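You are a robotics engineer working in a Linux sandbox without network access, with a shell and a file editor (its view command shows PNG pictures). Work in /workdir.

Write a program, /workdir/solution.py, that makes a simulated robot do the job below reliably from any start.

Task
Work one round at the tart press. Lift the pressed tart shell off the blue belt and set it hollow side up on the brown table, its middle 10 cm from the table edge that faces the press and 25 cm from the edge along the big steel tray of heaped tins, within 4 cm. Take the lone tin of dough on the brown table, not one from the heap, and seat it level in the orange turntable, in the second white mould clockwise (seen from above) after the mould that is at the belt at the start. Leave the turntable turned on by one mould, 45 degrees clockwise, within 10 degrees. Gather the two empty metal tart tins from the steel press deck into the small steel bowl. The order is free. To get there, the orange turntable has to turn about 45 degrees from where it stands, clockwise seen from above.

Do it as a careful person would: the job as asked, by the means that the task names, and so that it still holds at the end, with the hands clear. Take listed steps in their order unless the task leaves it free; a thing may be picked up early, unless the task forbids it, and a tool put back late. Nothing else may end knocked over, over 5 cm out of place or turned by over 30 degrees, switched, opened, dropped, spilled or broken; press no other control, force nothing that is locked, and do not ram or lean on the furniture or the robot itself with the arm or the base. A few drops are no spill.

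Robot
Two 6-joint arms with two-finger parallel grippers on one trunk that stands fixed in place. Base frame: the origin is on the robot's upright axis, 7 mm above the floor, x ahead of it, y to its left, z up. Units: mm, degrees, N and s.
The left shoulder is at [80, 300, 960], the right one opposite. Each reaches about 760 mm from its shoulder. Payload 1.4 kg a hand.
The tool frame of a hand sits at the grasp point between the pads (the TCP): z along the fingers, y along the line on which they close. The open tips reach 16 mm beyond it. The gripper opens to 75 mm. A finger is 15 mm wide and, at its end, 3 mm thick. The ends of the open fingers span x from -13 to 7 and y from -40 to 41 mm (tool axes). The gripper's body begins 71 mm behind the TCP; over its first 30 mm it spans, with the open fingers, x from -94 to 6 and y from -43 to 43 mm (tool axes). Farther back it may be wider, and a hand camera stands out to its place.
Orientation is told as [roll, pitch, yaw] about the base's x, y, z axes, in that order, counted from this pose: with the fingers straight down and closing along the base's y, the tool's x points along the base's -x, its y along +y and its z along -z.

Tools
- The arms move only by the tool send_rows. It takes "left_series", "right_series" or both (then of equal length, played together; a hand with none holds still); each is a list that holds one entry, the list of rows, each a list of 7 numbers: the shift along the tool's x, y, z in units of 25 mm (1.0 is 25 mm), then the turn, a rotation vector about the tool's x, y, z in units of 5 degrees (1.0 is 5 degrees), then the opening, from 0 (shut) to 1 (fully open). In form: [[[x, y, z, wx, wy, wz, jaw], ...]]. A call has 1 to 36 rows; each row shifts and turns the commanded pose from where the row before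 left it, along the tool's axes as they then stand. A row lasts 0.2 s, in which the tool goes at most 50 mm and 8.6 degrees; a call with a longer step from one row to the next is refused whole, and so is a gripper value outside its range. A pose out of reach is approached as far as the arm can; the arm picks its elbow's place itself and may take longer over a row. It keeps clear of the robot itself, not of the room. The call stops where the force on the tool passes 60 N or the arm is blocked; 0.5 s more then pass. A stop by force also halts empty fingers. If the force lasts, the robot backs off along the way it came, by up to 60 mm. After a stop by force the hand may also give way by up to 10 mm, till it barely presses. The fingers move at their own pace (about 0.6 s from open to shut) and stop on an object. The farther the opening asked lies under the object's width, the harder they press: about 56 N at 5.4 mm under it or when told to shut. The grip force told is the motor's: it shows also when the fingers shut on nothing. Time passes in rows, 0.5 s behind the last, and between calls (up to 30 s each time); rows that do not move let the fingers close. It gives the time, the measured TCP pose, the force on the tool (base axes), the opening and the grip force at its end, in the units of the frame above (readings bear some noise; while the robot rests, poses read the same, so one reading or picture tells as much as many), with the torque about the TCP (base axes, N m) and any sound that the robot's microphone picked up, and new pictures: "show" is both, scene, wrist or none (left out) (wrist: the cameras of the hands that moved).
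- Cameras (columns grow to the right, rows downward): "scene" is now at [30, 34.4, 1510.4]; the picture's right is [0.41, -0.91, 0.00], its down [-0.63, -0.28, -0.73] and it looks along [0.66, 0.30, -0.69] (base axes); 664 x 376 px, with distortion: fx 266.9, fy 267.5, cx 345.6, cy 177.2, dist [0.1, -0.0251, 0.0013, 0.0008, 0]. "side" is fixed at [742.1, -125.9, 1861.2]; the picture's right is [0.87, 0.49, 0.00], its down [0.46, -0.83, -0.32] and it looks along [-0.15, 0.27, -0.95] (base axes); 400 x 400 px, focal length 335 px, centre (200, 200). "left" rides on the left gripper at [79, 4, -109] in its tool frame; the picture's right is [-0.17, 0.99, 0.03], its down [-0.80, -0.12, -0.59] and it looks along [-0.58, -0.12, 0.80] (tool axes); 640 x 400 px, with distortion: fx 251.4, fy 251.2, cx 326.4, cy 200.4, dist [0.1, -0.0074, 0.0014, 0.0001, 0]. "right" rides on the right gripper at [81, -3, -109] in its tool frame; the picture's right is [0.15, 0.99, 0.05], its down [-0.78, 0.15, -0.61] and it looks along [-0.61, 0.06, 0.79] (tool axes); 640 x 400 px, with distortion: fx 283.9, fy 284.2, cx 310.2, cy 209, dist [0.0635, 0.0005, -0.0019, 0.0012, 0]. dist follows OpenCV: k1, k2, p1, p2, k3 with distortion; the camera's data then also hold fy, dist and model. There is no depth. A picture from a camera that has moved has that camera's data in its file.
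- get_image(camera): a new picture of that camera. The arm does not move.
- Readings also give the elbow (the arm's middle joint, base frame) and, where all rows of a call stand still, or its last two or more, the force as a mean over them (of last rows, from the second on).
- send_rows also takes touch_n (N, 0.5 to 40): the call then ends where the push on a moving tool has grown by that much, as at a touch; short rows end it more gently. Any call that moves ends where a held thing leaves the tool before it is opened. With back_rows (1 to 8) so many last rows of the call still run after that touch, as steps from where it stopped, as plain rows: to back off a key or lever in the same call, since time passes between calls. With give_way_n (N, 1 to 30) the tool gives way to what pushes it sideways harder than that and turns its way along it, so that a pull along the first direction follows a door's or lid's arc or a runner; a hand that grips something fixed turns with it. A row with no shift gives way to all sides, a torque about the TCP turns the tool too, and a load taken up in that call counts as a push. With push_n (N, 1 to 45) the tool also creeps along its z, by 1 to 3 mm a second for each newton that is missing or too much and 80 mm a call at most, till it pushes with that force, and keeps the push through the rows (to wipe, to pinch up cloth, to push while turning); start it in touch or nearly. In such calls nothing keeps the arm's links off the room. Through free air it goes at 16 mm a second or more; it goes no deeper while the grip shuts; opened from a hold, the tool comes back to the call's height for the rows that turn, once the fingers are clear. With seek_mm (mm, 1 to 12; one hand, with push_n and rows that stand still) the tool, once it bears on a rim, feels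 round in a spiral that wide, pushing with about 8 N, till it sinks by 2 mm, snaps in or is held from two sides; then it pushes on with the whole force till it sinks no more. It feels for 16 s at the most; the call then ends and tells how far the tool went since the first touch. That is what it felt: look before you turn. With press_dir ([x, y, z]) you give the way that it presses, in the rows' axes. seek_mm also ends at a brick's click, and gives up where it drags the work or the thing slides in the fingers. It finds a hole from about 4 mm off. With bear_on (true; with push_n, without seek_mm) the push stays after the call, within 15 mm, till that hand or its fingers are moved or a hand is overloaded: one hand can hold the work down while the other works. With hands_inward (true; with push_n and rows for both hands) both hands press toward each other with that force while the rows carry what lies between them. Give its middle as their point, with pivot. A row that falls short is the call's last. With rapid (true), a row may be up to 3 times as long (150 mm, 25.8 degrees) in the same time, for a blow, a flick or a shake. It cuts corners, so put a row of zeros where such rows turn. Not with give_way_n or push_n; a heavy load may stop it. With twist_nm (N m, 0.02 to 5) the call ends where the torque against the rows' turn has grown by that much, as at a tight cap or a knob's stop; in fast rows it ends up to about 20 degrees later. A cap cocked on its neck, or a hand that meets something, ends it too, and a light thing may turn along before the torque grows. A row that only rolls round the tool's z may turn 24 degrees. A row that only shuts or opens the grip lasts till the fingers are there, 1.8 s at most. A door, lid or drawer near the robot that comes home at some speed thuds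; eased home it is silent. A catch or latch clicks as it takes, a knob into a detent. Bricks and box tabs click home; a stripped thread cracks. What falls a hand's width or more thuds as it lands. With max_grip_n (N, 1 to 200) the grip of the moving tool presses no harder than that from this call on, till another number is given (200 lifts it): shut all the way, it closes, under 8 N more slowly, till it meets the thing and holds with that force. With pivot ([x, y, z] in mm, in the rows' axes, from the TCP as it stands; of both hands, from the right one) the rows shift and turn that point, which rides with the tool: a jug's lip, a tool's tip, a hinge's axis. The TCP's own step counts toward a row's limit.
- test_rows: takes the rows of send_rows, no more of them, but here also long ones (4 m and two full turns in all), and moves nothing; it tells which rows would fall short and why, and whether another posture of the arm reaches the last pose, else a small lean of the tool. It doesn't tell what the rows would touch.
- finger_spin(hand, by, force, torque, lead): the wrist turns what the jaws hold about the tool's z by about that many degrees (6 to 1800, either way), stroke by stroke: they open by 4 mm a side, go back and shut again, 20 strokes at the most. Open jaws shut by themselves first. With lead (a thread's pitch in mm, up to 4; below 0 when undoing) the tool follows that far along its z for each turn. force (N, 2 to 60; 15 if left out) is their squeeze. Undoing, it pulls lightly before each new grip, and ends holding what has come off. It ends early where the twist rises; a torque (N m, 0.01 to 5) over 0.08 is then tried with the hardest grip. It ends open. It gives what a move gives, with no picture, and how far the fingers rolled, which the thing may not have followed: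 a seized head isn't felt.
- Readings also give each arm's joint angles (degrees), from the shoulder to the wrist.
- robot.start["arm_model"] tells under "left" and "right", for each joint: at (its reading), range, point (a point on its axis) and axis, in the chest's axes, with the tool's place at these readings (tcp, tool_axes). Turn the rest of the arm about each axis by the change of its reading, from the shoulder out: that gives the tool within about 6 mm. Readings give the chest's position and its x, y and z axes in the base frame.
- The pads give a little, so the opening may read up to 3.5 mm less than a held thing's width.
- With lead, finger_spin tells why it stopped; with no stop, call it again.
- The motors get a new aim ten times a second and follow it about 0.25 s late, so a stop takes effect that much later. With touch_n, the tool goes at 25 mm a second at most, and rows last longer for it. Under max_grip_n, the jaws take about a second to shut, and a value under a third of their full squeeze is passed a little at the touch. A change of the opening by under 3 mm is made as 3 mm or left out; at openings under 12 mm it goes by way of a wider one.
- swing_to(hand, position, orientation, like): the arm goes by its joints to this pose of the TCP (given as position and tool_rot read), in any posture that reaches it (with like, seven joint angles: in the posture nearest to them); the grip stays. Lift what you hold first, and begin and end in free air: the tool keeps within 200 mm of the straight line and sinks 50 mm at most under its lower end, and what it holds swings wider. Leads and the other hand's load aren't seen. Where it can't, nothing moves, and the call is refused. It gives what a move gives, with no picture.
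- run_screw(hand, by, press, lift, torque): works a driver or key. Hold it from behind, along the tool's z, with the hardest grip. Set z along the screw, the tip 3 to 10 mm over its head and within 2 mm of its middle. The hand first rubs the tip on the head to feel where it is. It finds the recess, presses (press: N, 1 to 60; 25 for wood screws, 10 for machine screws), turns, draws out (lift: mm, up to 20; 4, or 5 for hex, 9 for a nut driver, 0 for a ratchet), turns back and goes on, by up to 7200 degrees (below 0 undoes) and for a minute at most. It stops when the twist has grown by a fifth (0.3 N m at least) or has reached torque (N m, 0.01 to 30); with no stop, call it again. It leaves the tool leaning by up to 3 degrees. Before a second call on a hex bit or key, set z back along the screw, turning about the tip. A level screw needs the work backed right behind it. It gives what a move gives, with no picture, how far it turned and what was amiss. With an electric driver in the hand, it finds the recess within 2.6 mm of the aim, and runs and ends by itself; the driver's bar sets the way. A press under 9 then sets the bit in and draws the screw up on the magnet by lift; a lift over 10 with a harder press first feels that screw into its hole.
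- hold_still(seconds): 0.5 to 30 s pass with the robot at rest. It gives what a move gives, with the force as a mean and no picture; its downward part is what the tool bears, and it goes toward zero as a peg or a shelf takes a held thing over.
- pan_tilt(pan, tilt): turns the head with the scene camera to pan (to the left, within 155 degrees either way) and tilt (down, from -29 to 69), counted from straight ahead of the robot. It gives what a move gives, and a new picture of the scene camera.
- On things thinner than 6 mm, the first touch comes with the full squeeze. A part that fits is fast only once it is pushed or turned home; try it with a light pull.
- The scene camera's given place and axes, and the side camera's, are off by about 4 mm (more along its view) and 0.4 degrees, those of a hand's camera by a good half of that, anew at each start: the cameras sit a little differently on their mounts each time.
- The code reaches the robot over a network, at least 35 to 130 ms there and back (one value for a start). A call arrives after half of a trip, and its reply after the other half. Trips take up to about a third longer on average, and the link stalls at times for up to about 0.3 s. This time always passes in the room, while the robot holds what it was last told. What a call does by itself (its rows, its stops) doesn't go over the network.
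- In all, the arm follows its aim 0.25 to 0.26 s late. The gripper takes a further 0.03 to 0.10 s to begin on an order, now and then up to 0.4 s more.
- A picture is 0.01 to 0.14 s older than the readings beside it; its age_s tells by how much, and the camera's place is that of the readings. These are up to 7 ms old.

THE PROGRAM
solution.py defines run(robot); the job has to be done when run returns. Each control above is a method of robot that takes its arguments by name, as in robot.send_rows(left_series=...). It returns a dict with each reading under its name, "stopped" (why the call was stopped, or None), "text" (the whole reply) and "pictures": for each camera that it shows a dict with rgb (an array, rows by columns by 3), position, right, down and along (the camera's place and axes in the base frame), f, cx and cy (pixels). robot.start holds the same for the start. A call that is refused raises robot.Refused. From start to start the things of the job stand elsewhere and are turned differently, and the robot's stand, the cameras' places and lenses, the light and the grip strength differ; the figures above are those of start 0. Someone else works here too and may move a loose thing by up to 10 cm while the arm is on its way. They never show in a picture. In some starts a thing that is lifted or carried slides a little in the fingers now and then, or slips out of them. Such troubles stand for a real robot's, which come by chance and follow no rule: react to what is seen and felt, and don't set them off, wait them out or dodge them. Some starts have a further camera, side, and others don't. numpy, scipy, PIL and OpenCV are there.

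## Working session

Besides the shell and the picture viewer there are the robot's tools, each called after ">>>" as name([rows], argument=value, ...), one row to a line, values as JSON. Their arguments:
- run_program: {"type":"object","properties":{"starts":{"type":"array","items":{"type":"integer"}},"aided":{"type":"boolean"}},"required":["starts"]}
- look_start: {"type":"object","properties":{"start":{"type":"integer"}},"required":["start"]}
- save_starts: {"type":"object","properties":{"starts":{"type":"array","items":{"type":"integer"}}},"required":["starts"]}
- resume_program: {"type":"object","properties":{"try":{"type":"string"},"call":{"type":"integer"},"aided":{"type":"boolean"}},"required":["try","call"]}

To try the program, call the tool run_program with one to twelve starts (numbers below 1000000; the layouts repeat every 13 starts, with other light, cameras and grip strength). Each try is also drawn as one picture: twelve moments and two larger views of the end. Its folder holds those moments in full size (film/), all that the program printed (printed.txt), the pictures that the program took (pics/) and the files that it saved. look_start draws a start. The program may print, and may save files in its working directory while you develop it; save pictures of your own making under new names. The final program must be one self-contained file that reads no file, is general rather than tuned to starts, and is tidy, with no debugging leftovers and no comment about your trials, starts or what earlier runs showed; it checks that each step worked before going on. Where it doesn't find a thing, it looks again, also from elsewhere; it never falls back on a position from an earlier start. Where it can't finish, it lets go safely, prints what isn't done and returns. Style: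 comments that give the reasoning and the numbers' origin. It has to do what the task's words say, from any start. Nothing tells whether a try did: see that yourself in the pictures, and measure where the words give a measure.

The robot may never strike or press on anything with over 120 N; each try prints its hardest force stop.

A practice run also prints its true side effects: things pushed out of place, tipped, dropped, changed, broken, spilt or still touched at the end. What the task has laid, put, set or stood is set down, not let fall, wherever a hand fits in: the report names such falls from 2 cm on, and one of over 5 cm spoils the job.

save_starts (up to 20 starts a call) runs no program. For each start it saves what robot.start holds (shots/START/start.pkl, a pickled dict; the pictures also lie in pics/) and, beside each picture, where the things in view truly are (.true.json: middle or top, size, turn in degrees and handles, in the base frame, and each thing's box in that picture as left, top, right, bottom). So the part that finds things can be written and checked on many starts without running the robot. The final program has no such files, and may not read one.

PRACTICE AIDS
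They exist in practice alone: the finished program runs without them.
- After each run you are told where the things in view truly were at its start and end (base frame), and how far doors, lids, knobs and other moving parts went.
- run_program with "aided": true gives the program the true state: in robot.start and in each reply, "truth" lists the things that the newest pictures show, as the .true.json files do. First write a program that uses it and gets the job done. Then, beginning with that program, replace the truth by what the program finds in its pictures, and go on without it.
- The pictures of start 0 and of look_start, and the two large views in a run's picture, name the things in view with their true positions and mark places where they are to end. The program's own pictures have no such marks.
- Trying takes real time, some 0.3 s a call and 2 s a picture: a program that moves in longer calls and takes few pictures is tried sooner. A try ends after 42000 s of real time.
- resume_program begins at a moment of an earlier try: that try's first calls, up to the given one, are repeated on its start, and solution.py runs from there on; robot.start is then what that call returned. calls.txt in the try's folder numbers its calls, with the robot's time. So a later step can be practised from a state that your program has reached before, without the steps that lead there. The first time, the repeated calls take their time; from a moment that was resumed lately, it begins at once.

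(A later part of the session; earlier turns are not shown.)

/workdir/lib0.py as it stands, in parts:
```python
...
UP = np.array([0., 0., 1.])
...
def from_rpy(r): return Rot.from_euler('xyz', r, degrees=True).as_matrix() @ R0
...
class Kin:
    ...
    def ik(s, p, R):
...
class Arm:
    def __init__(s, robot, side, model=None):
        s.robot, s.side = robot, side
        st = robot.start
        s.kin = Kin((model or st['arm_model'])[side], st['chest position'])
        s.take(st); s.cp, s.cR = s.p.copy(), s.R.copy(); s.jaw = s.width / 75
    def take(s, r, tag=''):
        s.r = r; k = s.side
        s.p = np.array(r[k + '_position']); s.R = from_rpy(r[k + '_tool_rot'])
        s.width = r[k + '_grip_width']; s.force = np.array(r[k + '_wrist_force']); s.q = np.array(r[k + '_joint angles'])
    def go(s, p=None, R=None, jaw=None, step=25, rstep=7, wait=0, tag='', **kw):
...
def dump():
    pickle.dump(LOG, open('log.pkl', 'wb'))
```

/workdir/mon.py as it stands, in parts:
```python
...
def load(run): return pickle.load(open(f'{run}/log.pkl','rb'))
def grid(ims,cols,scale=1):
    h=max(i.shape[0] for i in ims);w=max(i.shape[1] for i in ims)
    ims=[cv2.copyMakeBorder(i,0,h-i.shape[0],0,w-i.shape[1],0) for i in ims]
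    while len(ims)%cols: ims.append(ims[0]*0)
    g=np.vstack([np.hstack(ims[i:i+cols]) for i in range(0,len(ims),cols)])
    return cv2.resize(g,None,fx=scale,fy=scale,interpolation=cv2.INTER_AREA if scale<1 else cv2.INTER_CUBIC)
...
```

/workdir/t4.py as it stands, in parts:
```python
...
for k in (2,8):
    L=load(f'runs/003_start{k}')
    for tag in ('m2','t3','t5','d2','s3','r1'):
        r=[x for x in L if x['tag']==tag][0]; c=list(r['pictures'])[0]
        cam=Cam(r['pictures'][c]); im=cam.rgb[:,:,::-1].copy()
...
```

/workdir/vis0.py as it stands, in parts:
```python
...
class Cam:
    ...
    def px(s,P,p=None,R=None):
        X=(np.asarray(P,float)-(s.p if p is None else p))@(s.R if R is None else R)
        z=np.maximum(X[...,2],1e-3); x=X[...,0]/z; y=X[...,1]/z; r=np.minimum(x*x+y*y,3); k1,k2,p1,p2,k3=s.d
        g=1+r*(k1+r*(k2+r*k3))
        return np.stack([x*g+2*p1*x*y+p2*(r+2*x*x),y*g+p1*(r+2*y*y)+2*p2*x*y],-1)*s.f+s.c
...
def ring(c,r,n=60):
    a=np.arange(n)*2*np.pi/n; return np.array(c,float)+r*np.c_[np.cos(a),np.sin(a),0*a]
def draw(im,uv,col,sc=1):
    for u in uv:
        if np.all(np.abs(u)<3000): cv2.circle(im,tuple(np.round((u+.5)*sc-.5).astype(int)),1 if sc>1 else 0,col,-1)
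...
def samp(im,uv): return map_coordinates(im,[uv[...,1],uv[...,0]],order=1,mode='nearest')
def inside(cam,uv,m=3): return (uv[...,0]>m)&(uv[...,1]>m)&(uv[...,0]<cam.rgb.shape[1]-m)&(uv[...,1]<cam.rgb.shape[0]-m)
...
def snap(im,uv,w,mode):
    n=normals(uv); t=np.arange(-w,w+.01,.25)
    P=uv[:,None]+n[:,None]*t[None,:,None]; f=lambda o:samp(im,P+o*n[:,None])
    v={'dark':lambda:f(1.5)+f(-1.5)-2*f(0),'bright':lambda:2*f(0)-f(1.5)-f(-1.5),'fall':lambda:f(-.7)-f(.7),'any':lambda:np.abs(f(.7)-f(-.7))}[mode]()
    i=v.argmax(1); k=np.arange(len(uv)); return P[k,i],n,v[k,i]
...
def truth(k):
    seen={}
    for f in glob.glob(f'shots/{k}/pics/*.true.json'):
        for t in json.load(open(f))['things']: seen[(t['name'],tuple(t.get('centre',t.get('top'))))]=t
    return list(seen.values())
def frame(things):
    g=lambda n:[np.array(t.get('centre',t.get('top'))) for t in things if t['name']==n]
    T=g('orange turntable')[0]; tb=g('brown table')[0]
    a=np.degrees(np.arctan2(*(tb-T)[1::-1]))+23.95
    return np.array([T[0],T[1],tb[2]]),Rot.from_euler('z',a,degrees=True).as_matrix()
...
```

View /workdir/tmp/a.png

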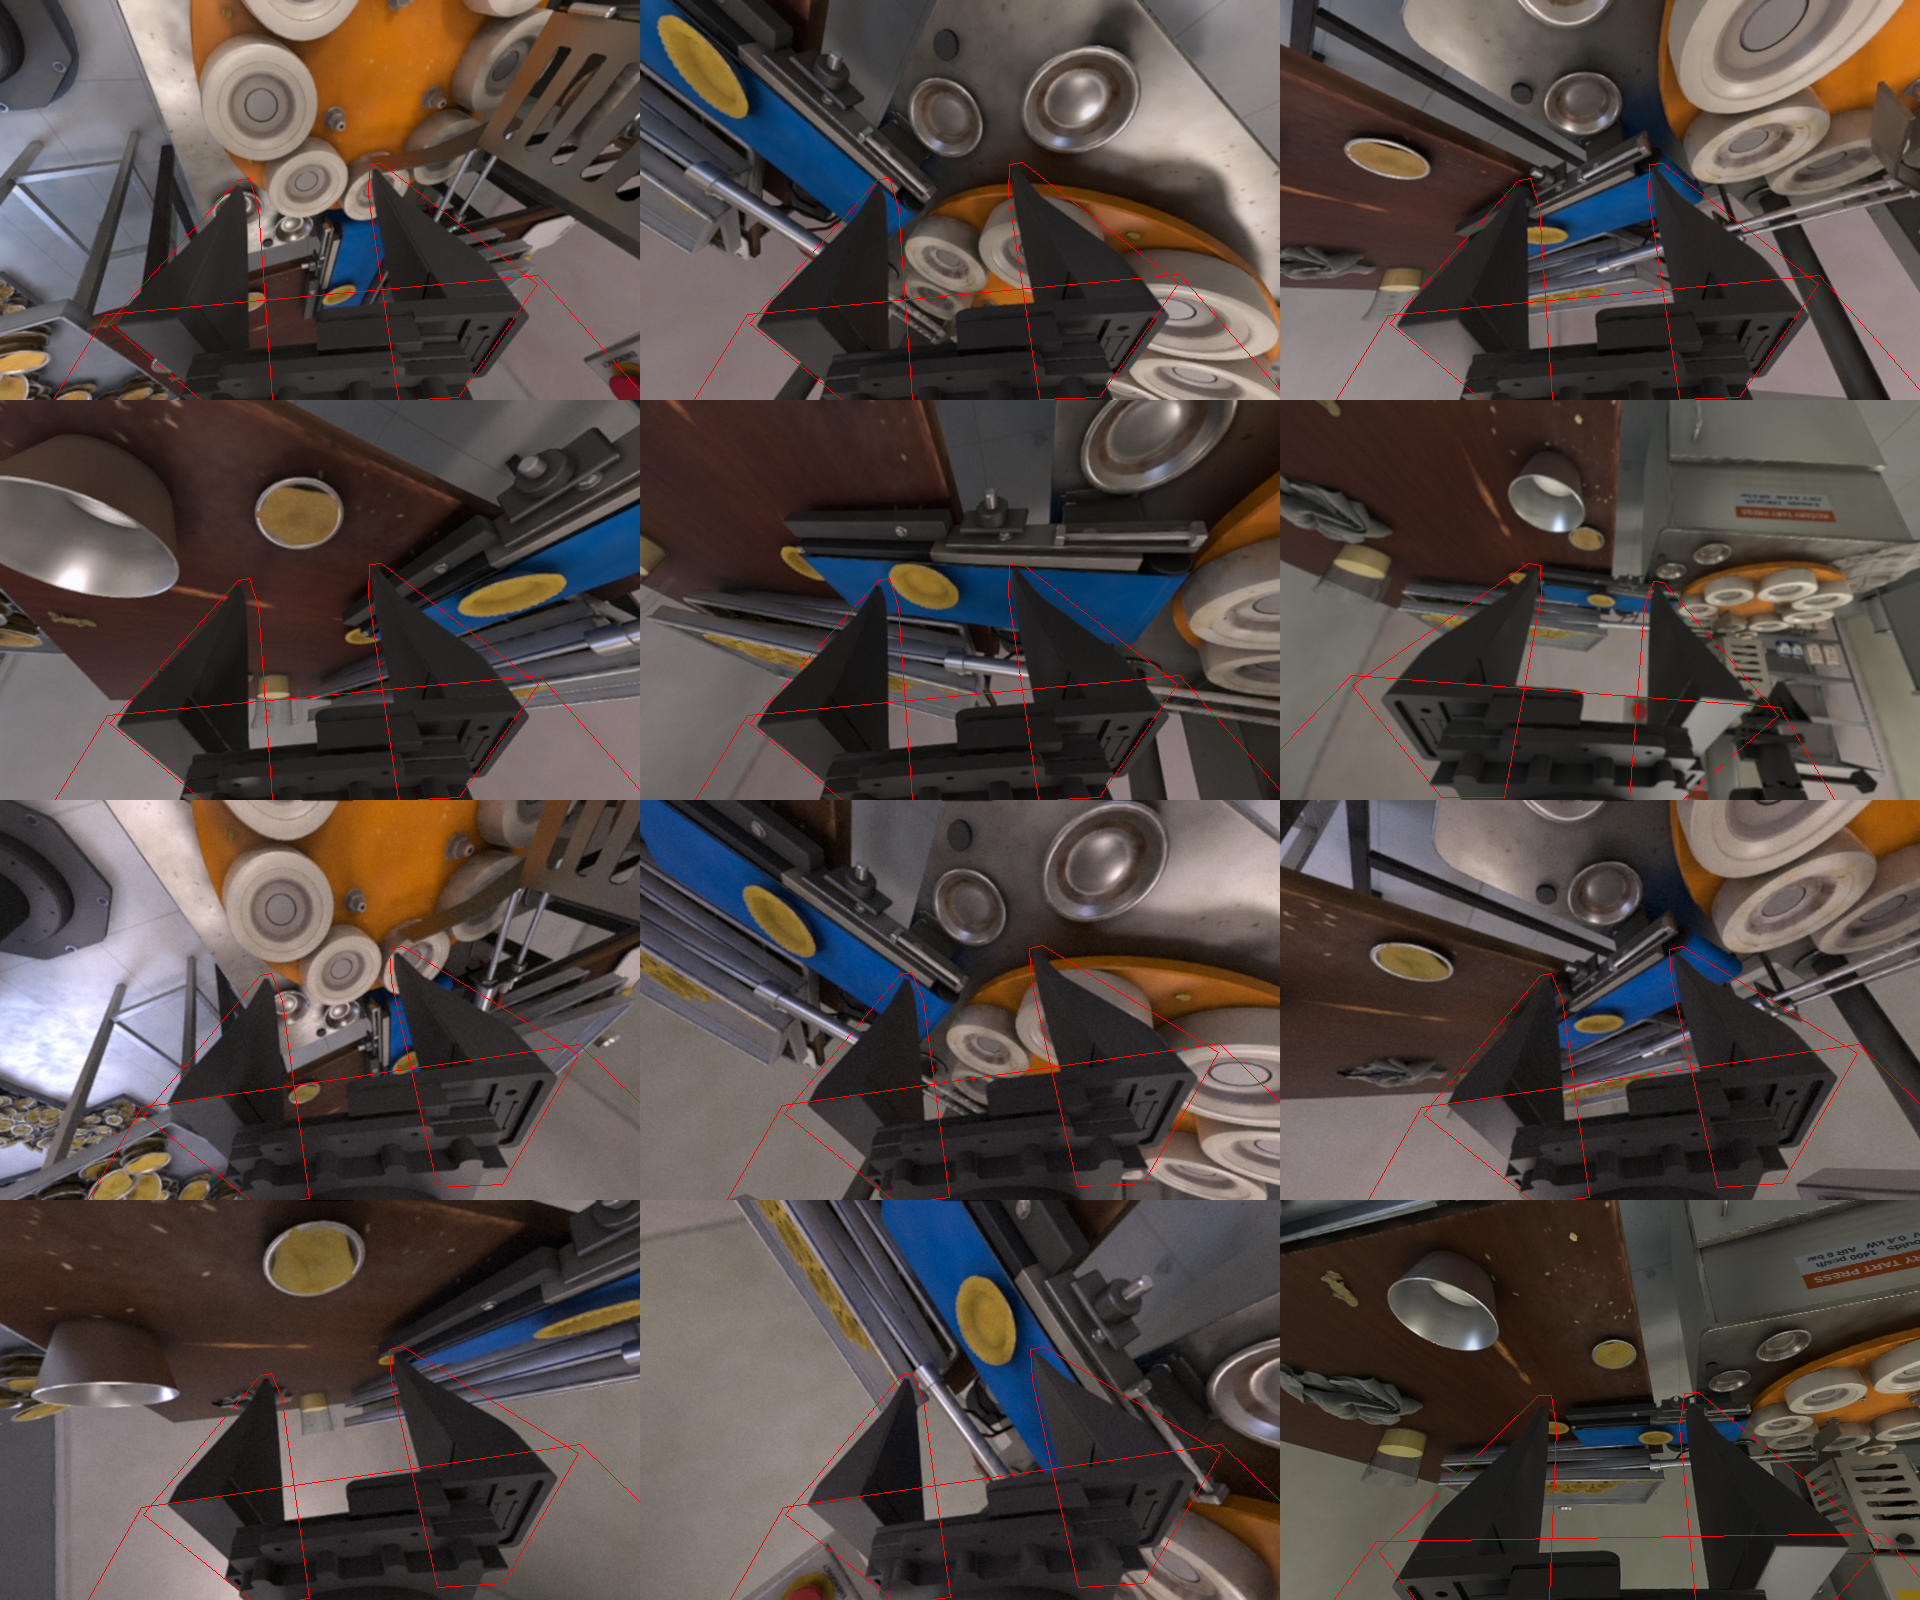

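```bash
cd /workdir; cat > vis1.py <<'E'
from vis0 import *
from lib0 import unit,turn,from_rpy,UP,Kin
def handmask(cam,p,R,width):
    w=width/2; m=np.zeros(cam.rgb.shape[:2],np.uint8)
    parts=[[(x,s*y,19) for x in (-14,8) for y in (w-2,w+5)]+[(x,s*y,-65) for x in (-95,9) for y in (w-2,w+30)] for s in (1,-1)]+[[(x,y,z) for x in (-95,9) for y in (-70,70) for z in (-110,-64)]]
    for P in parts: cv2.fillConvexPoly(m,cv2.convexHull(cam.px(p+np.array(P)@R.T).astype(np.int32)),1)
    return m>0
def getcam(r,c):
    cam=Cam(r['pictures'][c]); cam.mask=np.zeros(cam.rgb.shape[:2],bool)
    if c in ('left','right'):
        cam.tp=np.array(r[c+'_position']); cam.tR=from_rpy(r[c+'_tool_rot']); cam.q=np.array(r[c+'_joint angles'])
        cam.mask=handmask(cam,cam.tp,cam.tR,r[c+'_grip_width'])
        cam.mp=cam.tR.T@(cam.p-cam.tp); cam.mR=cam.tR.T@cam.R
    l=np.log(gaussian_filter(cam.rgb.astype(np.float32),(.6,.6,0))+12)
    cam.ch={'grey':l.mean(2),'blue':l[...,2],'yellow':np.clip(l[...,1]-l[...,2],.1,.55)}
    return cam
KIND={'pin':(14.3,'grey','dark'),'tin':(34,'grey','bright'),'dough':(34,'blue','bright'),'bowl':(48.8,'blue','bright'),'shell':(34.7,'yellow','fall')}
def search(cam,kind,c,reach):
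    r,ch,mode=KIND[kind]; step=r/28; n=int((reach+1.3*r)/step)
    g=np.arange(-n,n+1)*step; X,Y=np.meshgrid(g,g); P=np.stack([X,Y,0*X],-1)+c
    uv=cam.px(P); ok=inside(cam,uv)&(samp(cam.mask.astype(np.float32),uv)<.01)&((P-cam.p)@cam.R[:,2]>20)
    ok=cv2.erode(ok.astype(np.uint8),np.ones((3,3)))
    im=samp(cam.ch[ch],uv); gx=gaussian_filter(im,1,order=(0,1)); gy=gaussian_filter(im,1,order=(1,0))
    w=ok/(gx*gx+gy*gy+.015**2); a=(gx*gx-gy*gy)*w; b=2*gx*gy*w
    k=np.arange(-40,41); x,y=np.meshgrid(k,k); rr=np.hypot(x,y); th=np.arctan2(y,x); best=[]
    for s in np.arange(.8,1.25,.05):
        K=np.exp(-(rr-28*s)**2/(2*1.5**2)); K/=K.sum()
        S=cv2.filter2D(a,-1,K*np.cos(2*th))+cv2.filter2D(b,-1,K*np.sin(2*th)); S[np.hypot(X,Y)>reach]=0
        i=np.unravel_index(S.argmax(),S.shape); best.append((S[i],cam.p+(P[i]-cam.p)/s))
    return max(best,key=lambda t:t[0])
def fit(cam,kind,c,sig=3.,n=72):
    r,ch,mode=KIND[kind]; E=ring([0,0,0],r,n); x=np.r_[c,0,0]
    pts=lambda x:cam.px(x[:3]+Rot.from_rotvec([x[3],x[4],0],degrees=True).apply(E))
    for w in (5,3,2):
        uv=pts(x); p,nn,v=snap(cam.ch[ch],uv,w,mode); vis=inside(cam,uv)&(samp(cam.mask.astype(np.float32),uv)<.01); ok=vis&(v>.04)
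        if ok.sum()<12: return None
        f=lambda x:np.r_[np.sum((pts(x)-p)*nn,1)[ok]/.7,x[3:]/sig*3]
        s=least_squares(f,x,loss='soft_l1'); x=s.x
    e=np.abs(np.sum((pts(x)-p)*nn,1))
    return dict(c=x[:3],tilt=x[3:],good=np.mean(ok&(e<1.2)),vis=vis.mean(),uv=pts(x),p=p[ok],rms=np.median(e[ok]),v=np.median(v[vis]))
def marks(k):
    th=truth(k); O,A=frame(th); g=lambda n:[np.array(t.get('centre',t.get('top'))) for t in th if t['name']==n]
    M=[('pin',O+A@[135*np.cos(a),135*np.sin(a),47]) for a in np.radians(-86.9+45*np.arange(8))]
    M+=[('tin',np.r_[p[:2],O[2]+12.5]) for p in g('browned tart tin')]
    M+=[('dough',np.r_[p[:2],O[2]+13]) for p in g('tin of dough') if (A.T@(p-O))[1]>-420]
    M+=[('bowl',np.r_[g('small steel bowl')[0][:2],O[2]+60]),('shell',np.r_[g('tart shell')[0][:2],O[2]+70])]
    return M
E
cat > t5.py <<'E'
from vis1 import *; from mon import *
import time
out={}; crops=[]
for k in (0,2,8):
    L=load(f'runs/003_start{k}'); M=marks(k)
    for i,r in enumerate(L):
        for c in ('left','right'):
            if c not in r.get('pictures',{}) or (i==0 and c=='right'): continue
            cam=getcam(r,c)
            for j,(kind,P) in enumerate(M):
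                d=np.linalg.norm(P-cam.p); el=np.degrees(np.arcsin((cam.p[2]-P[2])/d))
                if not inside(cam,cam.px(P),-20) or el<18 or d>(330 if kind=='pin' else 450): continue
                sc,cc=search(cam,kind,P,45)
                if sc<.3: continue
                f=fit(cam,kind,cc)
                if not f or f['good']<.55: continue
                out.setdefault((k,c),[]).append(dict(i=i,tag=r['tag'],j=j,kind=kind,P=P,X=cam.R.T@(f['c']-cam.p),q=cam.q,mp=cam.mp,mR=cam.mR,tp=cam.tp,tR=cam.tR,good=f['good'],sc=sc,el=el,tilt=f['tilt'],F=r[c+'_wrist_force']))
                if kind!='pin' or len(crops)%5==0:
                    m=f['uv'].mean(0); h=np.ptp(f['uv'],axis=0).max()*.62; s=80/h
                    W=np.array([[s,0,80-s*m[0]],[0,s,80-s*m[1]]]); im=cv2.warpAffine(cam.rgb[:,:,::-1],W,(160,160),flags=cv2.INTER_CUBIC)
                    draw(im,f['uv'][::2]*s+W[:,2],(0,255,0)); cv2.putText(im,f"{k} {r['tag']} {sc:.2f} {f['good']:.2f}",(2,10),0,.4,(255,255,255)); crops.append(im)
pickle.dump(out,open('tmp/obs.pkl','wb')); print({k:len(v) for k,v in out.items()},len(crops))
cv2.imwrite('tmp/a.png',grid(crops[::max(1,len(crops)//72+1)],12))
E
time python3 t5.py
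```

```text
{(0, 'left'): 46, (0, 'right'): 8, (2, 'left'): 54, (2, 'right'): 13, (8, 'left'): 55, (8, 'right'): 9} 135
real	0m13.590s
user	0m13.522s
sys	0m0.184s
```

View /workdir/tmp/a.png

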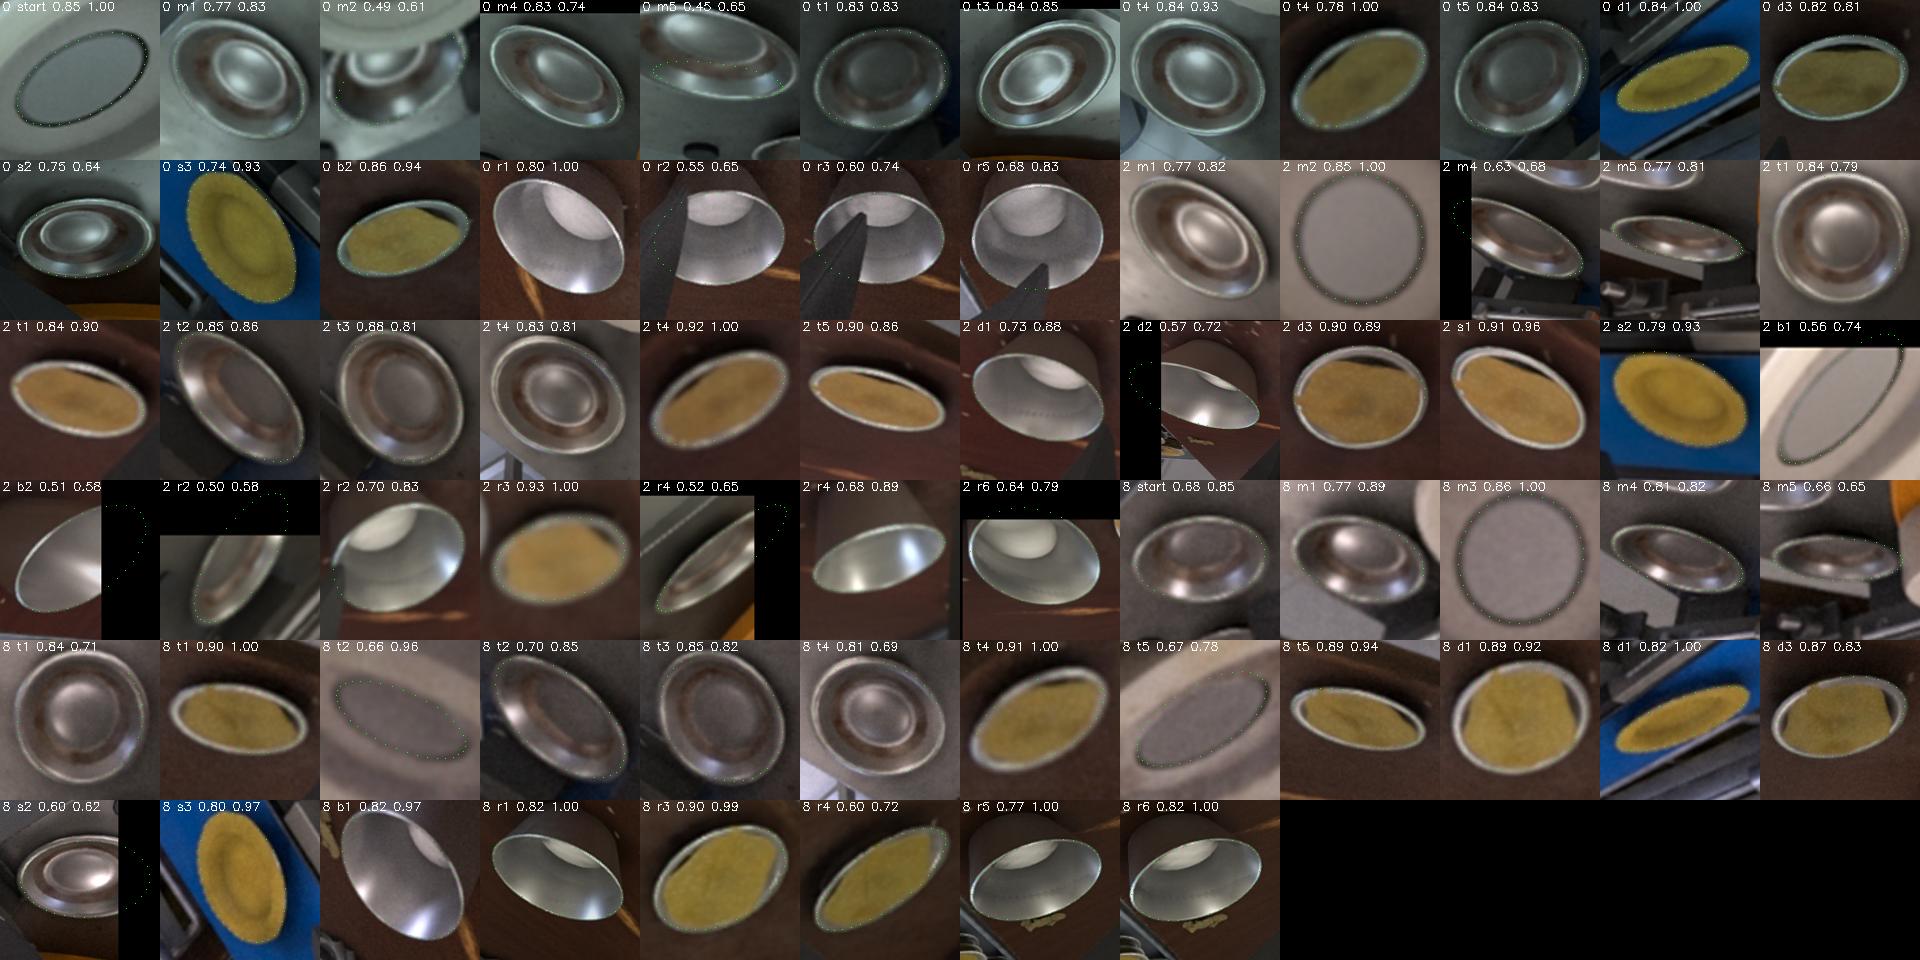

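```bash
cd /workdir; cat > t6.py <<'E'
from vis1 import *
import sys
obs=pickle.load(open('tmp/obs.pkl','rb'))
def Ry(a): return Rot.from_euler('y',a,degrees=True).as_matrix()
def Rz(a): return Rot.from_euler('z',a,degrees=True).as_matrix()
def Rx(a): return Rot.from_euler('x',a,degrees=True).as_matrix()
def fk(base,q):
    R=Rz(q[:,0]); S=base+R@[20,0,0]; R=R@Ry(q[:,1]); E=S+R@[0,0,264.]; R=R@Ry(q[:,2]-13.8); F=E+R@[0,0,252.2]; R=R@Ry(q[:,3]); W=F+R@[0,0,74.]
    a5=R[:,:,0].copy(); n=R[:,:,1].copy()
    R=R@Rx(-q[:,4])@Rz(q[:,5]); P=W+R@[44,0,166.3]
    H=W+R@[8,0,60]
    g=np.array([0,0,-9.81e-3]); tq=lambda O,ax,ms:sum(np.sum(np.cross(p-O,g*m)*ax,1) for p,m in ms)
    m4=[(W,.4),(H,.8)]; m3=m4+[(F,.47),((E+F)/2,1.)]; m2=m3+[((S+E)/2,1.47)]
    tau=np.c_[0*q[:,0],tq(S,n,m2),tq(E,n,m3),tq(F,n,m4),tq(W,-a5,m4),tq(W,R[:,:,2],m4)]
    return P,R,tau
kinds=list(KIND)
D={}
for key,o in obs.items():
    s=pickle.load(open(f'shots/{key[0]}/start.pkl','rb')); kin=Kin(s['arm_model'][key[1]],s['chest position'])
    o=[x for x in o if x['sc']>.6 and x['good']>.68]
    D[key]=dict(o=o,base=kin.base,q=np.array([kin.ik(x['tp'],x['tR'])[0] for x in o]),P=np.array([x['P'] for x in o]),X=np.array([x['X'] for x in o]),k=np.array([kinds.index(x['kind']) for x in o]),mp=o[0]['mp'],mR=o[0]['mR'])
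def one(d,x,G):
    tau=fk(d['base'],d['q'])[2]
    q=d['q']+x[:6]+tau*np.r_[0,x[9:13],0]+np.tanh(tau/.1)*np.r_[0,0,0,x[13:16]]
    p,R,_=fk(d['base'],q); P=d['P']+np.outer(G[5:10][d['k']],UP)
    Y=(np.einsum('nij,ni->nj',R,P-p)-d['mp']-x[6:9])@d['mR']; X=d['X']*(1+G[:5][d['k']]/100)[:,None]
    r=np.linalg.norm(X,axis=1); u=X/r[:,None]; e=Y-X; dep=np.sum(e*u,1); lat=e-u*dep[:,None]
    return lat,dep,r
for name,sig in (('offsets',[5]*6+[2.5]*3+[1e-4]*7),('sag',[5]*6+[2.5]*3+[.3,.3,1,1]+[1e-4]*3),('sag+lash',[5]*6+[2.5]*3+[.3,.3,1,1]+[1]*3)):
    keys=list(D); N=16
    def res(z):
        out=[z[:10]/5]
        for i,k in enumerate(keys):
            x=z[10+N*i:10+N*(i+1)]; lat,dep,r=one(D[k],x,z[:10]); out+=[(lat/(.7+r/400)[:,None]).ravel(),dep/(.012*r),x/sig]
        return np.concatenate(out)
    s=least_squares(res,np.zeros(10+N*len(keys)),loss='soft_l1',x_scale=np.r_[[1]*10,sig*len(keys)],max_nfev=40); z=s.x; print(name,round(s.cost),'scale%',z[:5],'dz',z[5:10])
    for i,k in enumerate(keys):
        x=z[10+N*i:10+N*(i+1)]; lat,dep,r=one(D[k],x,z[:10]); l=np.linalg.norm(lat,axis=1)
        print(' ',k,x[:6],x[6:9],np.round(x[9:],2).tolist(),'lat',np.percentile(l,[50,90,100]),'dep%',np.percentile(abs(dep/r*100),[50,90,100]))
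E
time python3 t6.py
```

```text
offsets 290 scale% [-2.7 -2.3 -0.7  1.9  1.3] dz [16.4  4.3  6.1  5.9  7.8]
  (0, 'left') [ 0.2  1.7 -2.2 16.7 -0.3  5.2] [ 0.1  1.4 -2.2] [-0.0, 0.0, 0.0, 0.0, 0.0, 0.0, 0.0] lat [ 3.6  9.6 15.7] dep% [1.5 2.2 3.4]
  (0, 'right') [-0.3  3.9 -6.9 19.9 -0.5 -1.8] [-2.4  1.1 -0.2] [0.0, -0.0, 0.0, -0.0, 0.0, -0.0, 0.0] lat [0.6 2.  2.9] dep% [0.4 1.4 1.4]
  (2, 'left') [ 0.3 -0.2 -0.3 14.5 -0.7 -0.1] [-2.9  2.   1.7] [-0.0, -0.0, 0.0, 0.0, 0.0, 0.0, 0.0] lat [1.7 2.8 3.2] dep% [0.5 1.9 3.1]
  (2, 'right') [ 0.4 -1.1  1.  14.4 -0.5 -0.4] [ 0.1 -2.2 -2.4] [-0.0, 0.0, 0.0, 0.0, 0.0, 0.0, 0.0] lat [1.3 3.3 6. ] dep% [0.4 0.7 0.8]
  (8, 'left') [-0.4 -0.3  0.1 13.4  1.3 -1.8] [-0.1  1.4 -6.3] [0.0, 0.0, 0.0, -0.0, 0.0, -0.0, -0.0] lat [1.8 3.6 5.8] dep% [0.8 2.  3.5]
  (8, 'right') [ 1.3  1.6 -2.6 15.7 -2.8  2.6] [-0.8 -1.4 -1.5] [0.0, 0.0, 0.0, 0.0, 0.0, 0.0, 0.0] lat [ 1.6  8.1 13.4] dep% [0.5 1.9 2.4]
sag 259 scale% [-2.6 -2.5 -0.6  1.8  1.2] dz [11.3 -0.4  1.1  0.9  2.1]
  (0, 'left') [ 0.2  6.3 -6.8 18.  -0.3  4.9] [ 0.3  1.9 -1.6] [-0.23, 0.3, 0.93, 0.13, 0.0, 0.0, -0.0] lat [ 2.4  9.6 13.1] dep% [1.  2.8 3.5]
  (0, 'right') [-0.6  2.8 -4.6 18.3  0.1 -2.1] [-1.6  1.3 -0.1] [0.08, -0.17, 0.82, -0.01, 0.0, -0.0, 0.0] lat [0.6 2.  2.5] dep% [0.5 1.2 1.2]
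  (2, 'left') [ 0.4  1.5 -1.  14.7 -0.8 -0.2] [-2.7  2.   2.6] [-0.08, -0.02, 0.33, 0.37, 0.0, 0.0, 0.0] lat [1.6 2.5 3.4] dep% [0.5 2.  2.8]
  (2, 'right') [ 0.3  0.   0.9 13.2 -0.4 -0.3] [ 1.2 -1.9 -1. ] [-0.07, 0.05, 1.02, 0.08, 0.0, 0.0, 0.0] lat [1.2 2.5 5.1] dep% [0.3 0.6 0.8]
  (8, 'left') [-0.3 -1.   0.4 12.7  1.2 -1.8] [ 0.   1.1 -1. ] [0.03, 0.05, 0.84, 0.25, 0.0, 0.0, 0.0] lat [1.7 3.  6.2] dep% [0.7 2.1 3.3]
  (8, 'right') [ 1.   0.8 -1.7 13.8 -2.5  2.4] [ 0.3 -1.  -0.5] [0.04, 0.09, 1.1, 0.04, 0.0, 0.0, 0.0] lat [ 2.   8.  11.7] dep% [0.6 2.  2.1]
sag+lash 258 scale% [-2.6 -2.5 -0.6  1.7  1.2] dz [10.8 -0.8  0.7  0.4  1.7]
  (0, 'left') [ 0.1  6.3 -6.7 17.7 -0.2  4.9] [ 0.5  1.9 -1.1] [-0.23, 0.3, 1.02, -0.02, 0.19, 0.14, -0.21] lat [ 2.5  9.5 13. ] dep% [0.9 2.7 3.5]
  (0, 'right') [-0.7  2.8 -4.6 18.1  0.1 -2. ] [-1.6  1.2 -0.1] [0.08, -0.17, 0.83, -0.01, 0.2, -0.04, 0.06] lat [0.6 2.  2.5] dep% [0.5 1.2 1.2]
  (2, 'left') [ 0.3  1.3 -0.8 14.3 -0.8 -0.2] [-2.3  1.9  3.8] [-0.07, -0.04, 0.52, -0.01, 0.19, 0.22, 0.25] lat [1.7 2.5 3.3] dep% [0.5 2.  2.8]
  (2, 'right') [ 0.3  0.1  0.8 13.  -0.3 -0.3] [ 1.3 -2.1 -0.8] [-0.07, 0.06, 1.04, 0.02, 0.19, 0.28, 0.13] lat [1.3 2.8 4.5] dep% [0.2 0.6 0.8]
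  (8, 'left') [-0.3 -1.1  0.5 12.5  1.2 -1.8] [ 0.2  1.1 -0.5] [0.04, 0.05, 0.92, -0.0, 0.18, 0.14, 0.06] lat [1.8 3.  6.3] dep% [0.7 2.1 3.3]
  (8, 'right') [ 1.   0.9 -1.7 13.5 -2.4  2.4] [ 0.5 -1.  -0.5] [0.04, 0.09, 1.13, 0.01, 0.19, 0.2, 0.1] lat [ 2.2  7.8 11.6] dep% [0.6 2.  2.1]
real	0m42.441s
user	0m50.933s
sys	0m0.068s
```

```bash
cd /workdir; sed -i 's/135\*np.sin(a),47\]/135*np.sin(a),57.5]/' vis1.py; sed -i 's/R=R@Ry(q\[:,3\])/R=R@Ry(q[:,3]+13.8)/' t6.py; cat >> t6.py <<'E'
k=keys[0]; lat,dep,r=one(D[k],z[10:10+N],z[:10])
for o,l,d in zip(D[k]['o'],lat,dep): print(o['tag'],o['kind'],o['j'],l[:2],round(d,1),end=' | ')
E
python3 t5.py; python3 t6.py
```

```text
{(0, 'left'): 47, (0, 'right'): 8, (2, 'left'): 55, (2, 'right'): 13, (8, 'left'): 56, (8, 'right'): 9} 135
offsets 281 scale% [-2.7 -2.3 -0.7  1.9  1.3] dz [6.  4.2 6.  5.9 7.7]
  (0, 'left') [ 0.2  1.8 -2.3  2.9 -0.1  5.2] [ 0.1  1.3 -2.7] [-0.0, 0.0, 0.0, 0.0, 0.0, 0.0, -0.0] lat [ 3.6  9.6 15.5] dep% [1.4 2.2 3.3]
  (0, 'right') [-0.3  3.9 -6.9  6.1 -0.5 -1.8] [-2.4  1.1 -0.2] [0.0, -0.0, 0.0, -0.0, 0.0, -0.0, 0.0] lat [0.6 2.1 2.9] dep% [0.4 1.4 1.4]
  (2, 'left') [ 0.2 -0.2 -0.4  0.7 -0.6 -0.2] [-2.7  2.2  1.8] [-0.0, 0.0, 0.0, -0.0, 0.0, -0.0, 0.0] lat [1.6 2.8 3.4] dep% [0.6 1.9 3.1]
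  (2, 'right') [ 0.4 -1.1  0.9  0.7 -0.5 -0.3] [ 0.  -2.3 -2.1] [-0.0, 0.0, 0.0, 0.0, 0.0, 0.0, 0.0] lat [1.3 3.3 5.9] dep% [0.4 0.7 0.7]
  (8, 'left') [-0.4 -0.2  0.  -0.3  1.3 -1.8] [-0.1  1.4 -6. ] [0.0, 0.0, 0.0, -0.0, 0.0, -0.0, 0.0] lat [1.8 3.6 5.9] dep% [0.8 2.  3.5]
  (8, 'right') [ 1.3  1.6 -2.7  2.  -2.8  2.6] [-0.8 -1.4 -1.3] [0.0, 0.0, 0.0, 0.0, 0.0, 0.0, 0.0] lat [ 1.6  8.1 13.4] dep% [0.5 1.9 2.4]
sag 251 scale% [-2.7 -2.5 -0.6  1.8  1.3] dz [1.2 0.  1.6 1.2 2.5]
  (0, 'left') [ 0.1  6.  -6.7  4.4 -0.2  4.9] [ 0.4  1.8 -1.7] [-0.22, 0.31, 0.84, 0.31, -0.0, 0.0, -0.0] lat [ 2.3  9.6 13.1] dep% [1.1 2.7 3.5]
  (0, 'right') [-0.6  2.9 -4.8  4.9 -0.  -2. ] [-1.6  1.3 -0.1] [0.07, -0.16, 0.74, -0.01, 0.0, -0.0, 0.0] lat [0.5 2.  2.5] dep% [0.5 1.2 1.2]
  (2, 'left') [ 0.3  1.4 -1.   1.  -0.8 -0.2] [-2.5  2.2  2.6] [-0.07, -0.02, 0.32, 0.07, 0.0, 0.0, 0.0] lat [1.6 2.5 3.4] dep% [0.6 2.  2.9]
  (2, 'right') [ 0.3  0.   0.6 -0.  -0.4 -0.3] [ 1.2 -2.  -0.8] [-0.07, 0.08, 0.77, 0.08, -0.0, 0.0, 0.0] lat [1.3 2.6 5. ] dep% [0.3 0.6 0.7]
  (8, 'left') [-0.3 -1.   0.3 -0.6  1.2 -1.8] [ 0.   1.2 -0.8] [0.03, 0.05, 0.71, 0.31, -0.0, 0.0, 0.0] lat [1.8 3.1 6.3] dep% [0.7 2.1 3.3]
  (8, 'right') [ 1.1  0.9 -2.1  0.7 -2.5  2.4] [ 0.2 -0.9 -0.4] [0.04, 0.11, 0.84, 0.04, 0.0, 0.0, 0.0] lat [ 2.   8.1 11.6] dep% [0.6 2.  2.1]
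sag+lash 249 scale% [-2.7 -2.5 -0.6  1.8  1.3] dz [ 1.  -0.2  1.3  0.9  2.2]
  (0, 'left') [ 0.1  5.8 -6.6  4.4 -0.1  4.9] [ 0.7  1.7 -0.9] [-0.21, 0.31, 1.05, -0.02, -0.06, 0.23, -0.15] lat [ 2.4  9.4 12.7] dep% [1.1 2.7 3.6]
  (0, 'right') [-0.6  2.9 -4.8  4.7  0.  -2. ] [-1.6  1.3 -0.1] [0.07, -0.16, 0.74, -0.01, 0.14, -0.03, 0.04] lat [0.5 2.  2.4] dep% [0.5 1.2 1.2]
  (2, 'left') [ 0.3  1.3 -0.8  0.7 -0.7 -0.2] [-2.4  2.1  2.9] [-0.07, -0.04, 0.31, -0.07, 0.21, 0.07, 0.55] lat [1.7 2.4 4.2] dep% [0.5 2.  2.9]
  (2, 'right') [ 0.3  0.1  0.5 -0.  -0.3 -0.3] [ 1.4 -2.2 -0.6] [-0.08, 0.08, 0.79, 0.01, -0.0, 0.26, 0.11] lat [1.3 2.8 4.5] dep% [0.3 0.6 0.7]
  (8, 'left') [-0.3 -1.1  0.3 -0.6  1.2 -1.8] [ 0.2  1.2 -0.3] [0.04, 0.05, 0.82, -0.01, -0.05, 0.13, 0.16] lat [1.9 3.1 6.5] dep% [0.8 2.1 3.3]
  (8, 'right') [ 1.   1.  -2.   0.6 -2.4  2.4] [ 0.4 -1.  -0.3] [0.04, 0.11, 0.86, 0.0, 0.02, 0.19, 0.09] lat [ 2.2  7.9 11.5] dep% [0.6 2.  2.1]
start pin 0 [0.9 1. ] -3.5 | start tin 8 [-2.  -0.2] -1.3 | m1 pin 0 [-3.4 -0.5] 1.8 | m1 pin 6 [0.6 1.7] -7.2 | m1 pin 7 [-1.6 -0.4] -3.3 | m1 tin 8 [-0.2 -1.1] -2.4 | m2 pin 0 [-1.9  1.8] 2.4 | m2 pin 1 [-1.   1.8] 3.4 | m3 pin 0 [-0.7 -6.7] -0.7 | m3 pin 1 [-0.6 -7. ] 2.0 | m4 pin 0 [-1.6 -0.5] -0.5 | m4 pin 7 [0.2 0.1] -3.7 | m4 tin 8 [0.2 0.3] 3.8 | m5 pin 7 [-2.9 -0.2] -5.7 | t1 pin 1 [0.3 1.8] -0.0 | t1 tin 8 [0.4 0.2] -5.5 | t1 tin 9 [-0.  -0.1] 4.0 | t2 tin 8 [ 0.5 -6.1] -1.3 | t3 tin 8 [-1.9 -3.5] -5.4 | t3 tin 9 [-1.9 -1.4] 0.2 | t4 tin 8 [0.3 0.5] -1.9 | t4 tin 9 [ 1.2 -0.8] -4.1 | t4 dough 10 [ 1.5 -2.5] 4.3 | t5 pin 2 [-0.3  6.3] -1.1 | t5 tin 9 [-2.6  3. ] 6.4 | d1 dough 10 [10.3  0.1] -2.7 | d1 shell 12 [8.4 2.6] -0.3 | d2 dough 10 [ 8.6 -1.6] -1.3 | d3 dough 10 [ 7.9 -2.1] -0.0 | s2 shell 12 [1.4 0. ] 5.9 | s3 shell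 12 [1.4 1.2] 6.1 | b1 bowl 11 [7.2 5.9] 3.4 | b2 dough 10 [10.9  3.9] 11.1 | 
```

```bash
cd /workdir; python3 - <<'E'
s=open('t6.py').read()
s=s.replace("def one(d,x,G):","""from mon import load
for key,d in D.items():
    L=load(f'runs/003_start{key[0]}'); h=key[1]; s=L[0]; kin=Kin(s['arm_model'][h],s['chest position'])
    Q=np.array([kin.ik(np.array(r[h+'_position']),from_rpy(r[h+'_tool_rot']))[0] for r in L]); B=[np.zeros(6)]
    for dq in np.diff(Q,axis=0): B.append(np.clip(B[-1]-dq/.5,-1,1))
    d['b']=np.array([B[x['i']] for x in d['o']])
def one(d,x,G):""")
s=s.replace("np.tanh(tau/.1)*np.r_[0,0,0,x[13:16]]","np.tanh(tau/.05)*np.r_[0,0,0,x[13:16]]+d['b']*x[16:22]").replace("N=16","N=22")
s=s.replace("""(('offsets',[5]*6+[2.5]*3+[1e-4]*7),('sag',[5]*6+[2.5]*3+[.3,.3,1,1]+[1e-4]*3),('sag+lash',[5]*6+[2.5]*3+[.3,.3,1,1]+[1]*3))""","""(('offsets+j1',[3]*6+[2.5]*3+[1e-4]*7+[1]+[1e-4]*5),('sag+j1',[3]*6+[2.5]*3+[.3,.3,1,1]+[1e-4]*3+[1]+[1e-4]*5),('all',[3]*6+[2.5]*3+[.3,.3,1,1]+[1]*3+[.5]*6))""")
open('t6.py','w').write(s)
E
python3 t6.py
```

```text
offsets+j1 255 scale% [-2.6 -2.3 -0.7  1.6  1.6] dz [7.3 6.1 8.1 8.7 9.2]
  (0, 'left') [ 0.4  1.5 -2.1  3.  -0.8  5.5] [-1.2  1.4 -3.3] [-0.0, 0.0, 0.0, 0.0, 0.0, 0.0, -0.0, 0.28, 0.0, -0.0, 0.0, 0.0, 0.0] lat [ 4.1  7.6 13. ] dep% [1.5 2.4 3.8]
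  (0, 'right') [-0.2  3.4 -6.4  5.9 -0.6 -2. ] [-2.6  1.2 -0.3] [0.0, -0.0, 0.0, 0.0, 0.0, 0.0, 0.0, 0.02, -0.0, 0.0, -0.0, -0.0, 0.0] lat [0.7 2.1 2.5] dep% [0.4 1.4 1.4]
  (2, 'left') [ 0.2 -0.3 -0.5  0.9 -0.7 -0.2] [-3.2  2.3  1. ] [-0.0, 0.0, 0.0, 0.0, -0.0, 0.0, 0.0, 0.12, 0.0, -0.0, 0.0, 0.0, 0.0] lat [1.4 2.6 3.8] dep% [0.6 1.9 3.1]
  (2, 'right') [ 0.3 -1.   0.9  0.8 -0.2 -0.9] [-1.8 -0.  -4. ] [-0.0, 0.0, 0.0, 0.0, 0.0, 0.0, 0.0, 0.21, 0.0, -0.0, 0.0, 0.0, 0.0] lat [1.  2.5 2.9] dep% [0.3 0.5 0.5]
  (8, 'left') [-0.4 -0.4  0.1 -0.2  1.2 -1.8] [-0.6  1.2 -6.4] [0.0, 0.0, 0.0, 0.0, 0.0, 0.0, -0.0, 0.14, -0.0, -0.0, 0.0, -0.0, 0.0] lat [1.3 2.7 5.5] dep% [0.9 1.9 3.5]
  (8, 'right') [ 1.1  1.4 -2.6  2.1 -2.4  2. ] [-1.9 -0.1 -1.6] [0.0, 0.0, 0.0, 0.0, 0.0, 0.0, 0.0, 0.18, -0.0, 0.0, -0.0, -0.0, 0.0] lat [ 1.3  7.1 12.8] dep% [0.5 1.7 2.6]
sag+j1 226 scale% [-2.6 -2.4 -0.5  1.6  1.5] dz [2.  1.1 3.  3.4 3.4]
  (0, 'left') [ 0.3  6.  -6.3  4.5 -0.6  5.2] [-0.8  1.8 -2.6] [-0.23, 0.26, 0.72, 1.09, -0.0, 0.0, -0.0, 0.27, 0.0, -0.0, 0.0, 0.0, 0.0] lat [ 2.8  6.9 10.6] dep% [1.2 2.9 3.8]
  (0, 'right') [-0.5  1.4 -2.6  3.9 -0.3 -2.2] [-1.5  1.5 -0.1] [0.12, -0.28, 1.04, -0.01, 0.0, -0.0, 0.0, -0.02, -0.0, 0.0, -0.0, -0.0, 0.0] lat [0.6 2.1 2.5] dep% [0.6 1.  1.1]
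  (2, 'left') [ 0.3  1.3 -1.1  1.1 -0.8 -0.2] [-2.8  2.3  1.9] [-0.07, -0.01, 0.28, 0.48, -0.0, 0.0, 0.0, 0.12, 0.0, -0.0, 0.0, 0.0, 0.0] lat [1.2 2.8 3.6] dep% [0.5 2.  2.9]
  (2, 'right') [ 0.2 -0.6  0.4  0.2 -0.1 -0.9] [-0.5  0.1 -1.3] [-0.03, 0.13, 0.74, 0.29, 0.0, 0.0, 0.0, 0.2, 0.0, -0.0, -0.0, 0.0, 0.0] lat [0.9 2.1 2.4] dep% [0.3 0.4 0.5]
  (8, 'left') [-0.3 -0.9  0.5 -0.6  1.1 -1.8] [-0.4  1.1 -2.2] [0.02, 0.02, 0.51, 0.63, 0.0, 0.0, -0.0, 0.13, -0.0, -0.0, 0.0, 0.0, 0.0] lat [1.4 2.6 5.7] dep% [0.7 2.1 3.5]
  (8, 'right') [ 0.8  0.3 -1.5  0.6 -2.   1.8] [-0.9  0.3 -0.5] [0.06, 0.07, 0.92, 0.12, 0.0, 0.0, -0.0, 0.17, -0.0, -0.0, -0.0, -0.0, 0.0] lat [ 0.9  6.8 10.6] dep% [0.6 2.  2.3]
all 199 scale% [-2.4 -2.5 -0.4  1.5  1.4] dz [-0.2 -0.4  0.4  1.7  1.1]
  (0, 'left') [ 0.2  5.9 -6.   4.8 -0.4  5.1] [-0.2  1.1 -1.4] [-0.19, 0.12, 0.92, -0.13, -0.06, 0.37, -1.31, 0.32, 0.09, -0.09, 0.16, 0.03, 0.31] lat [2.3 7.2 9.8] dep% [1.  2.6 3.3]
  (0, 'right') [ 0.3  1.2 -1.3  2.  -1.5 -1.8] [-1.6  0.3 -0.2] [0.06, -0.07, 0.66, 0.02, 0.19, 0.3, 0.02, 0.02, -0.0, 0.15, -0.33, -0.35, 0.26] lat [0.5 0.8 0.9] dep% [0.6 0.8 1.1]
  (2, 'left') [ 0.3  1.5 -1.3  1.1 -0.7 -0.3] [-2.4  2.3  2. ] [-0.07, 0.04, 0.52, -0.18, -0.46, 0.17, -0.29, 0.11, 0.14, 0.16, 0.19, -0.01, 0.25] lat [0.9 2.1 3.4] dep% [0.7 1.9 2.7]
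  (2, 'right') [ 0.  -1.4  0.2  0.7  0.3 -0.8] [-0.5  0.  -0.6] [0.07, 0.03, 0.64, 0.03, 0.07, 0.41, 0.12, 0.21, 0.13, 0.03, 0.02, 0.04, 0.1] lat [0.3 0.6 0.7] dep% [0.2 0.4 0.5]
  (8, 'left') [-0.3 -0.5  0.3 -0.4  1.1 -1.9] [ 0.2  1.2 -0.9] [0.01, 0.01, 0.61, -0.03, 0.05, 0.23, -0.17, 0.13, -0.09, -0.05, 0.08, -0.04, 0.13] lat [1.5 2.9 3.9] dep% [0.7 1.9 3.4]
  (8, 'right') [ 1.   0.3 -0.5 -0.  -2.3  1.7] [-1.   0.8 -0.3] [0.02, 0.11, 0.8, 0.03, -0.0, 0.33, 0.01, 0.19, -0.11, 0.09, 0.03, -0.01, 0.47] lat [ 0.8  6.1 11.5] dep% [0.5 2.  2.3]
start pin 0 [1.4 1. ] -3.4 | start tin 8 [-0.7  0.2] -1.3 | m1 pin 0 [-4.5 -0.4] 3.5 | m1 pin 6 [-0.8  2.1] -7.7 | m1 pin 7 [-3.2 -0.2] -2.6 | m1 tin 8 [-0.1 -1. ] 0.0 | m2 pin 0 [0.6 1.6] 2.1 | m2 pin 1 [1.3 1.7] 3.3 | m3 pin 0 [-0.7 -5.6] 0.1 | m3 pin 1 [-0.2 -5.3] 2.3 | m4 pin 0 [-1.8 -0.4] -0.1 | m4 pin 7 [-0.2  1.2] -3.9 | m4 tin 8 [ 0.9 -0.3] 4.7 | m5 pin 7 [-0.9 -0.5] -4.5 | t1 pin 1 [-1.3  1.5] -0.8 | t1 tin 8 [-0.7 -0.6] -5.3 | t1 tin 9 [-2.2 -0.5] 3.7 | t2 tin 8 [-0.5 -4.2] -1.0 | t3 tin 8 [-1. -7.] -5.2 | t3 tin 9 [-1.3 -6.2] -1.0 | t4 tin 8 [-0.5  1.2] -0.9 | t4 tin 9 [-0.1 -0.5] -3.8 | t4 dough 10 [-0.1 -4.1] 5.3 | t5 pin 2 [1.8 2.3] -1.3 | t5 tin 9 [0.2 0.3] 6.2 | d1 dough 10 [ 7.7 -0.8] -2.9 | d1 shell 12 [6.6 1.5] -2.2 | d2 dough 10 [ 5.6 -0. ] -0.4 | d3 dough 10 [ 4.8 -0.6] 0.8 | s2 shell 12 [1.1 1.7] 6.4 | s3 shell 12 [2.  0.8] 6.5 | b1 bowl 11 [2.9 4.1] 0.6 | b2 dough 10 [8.2 3.5] 9.5 | 
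```

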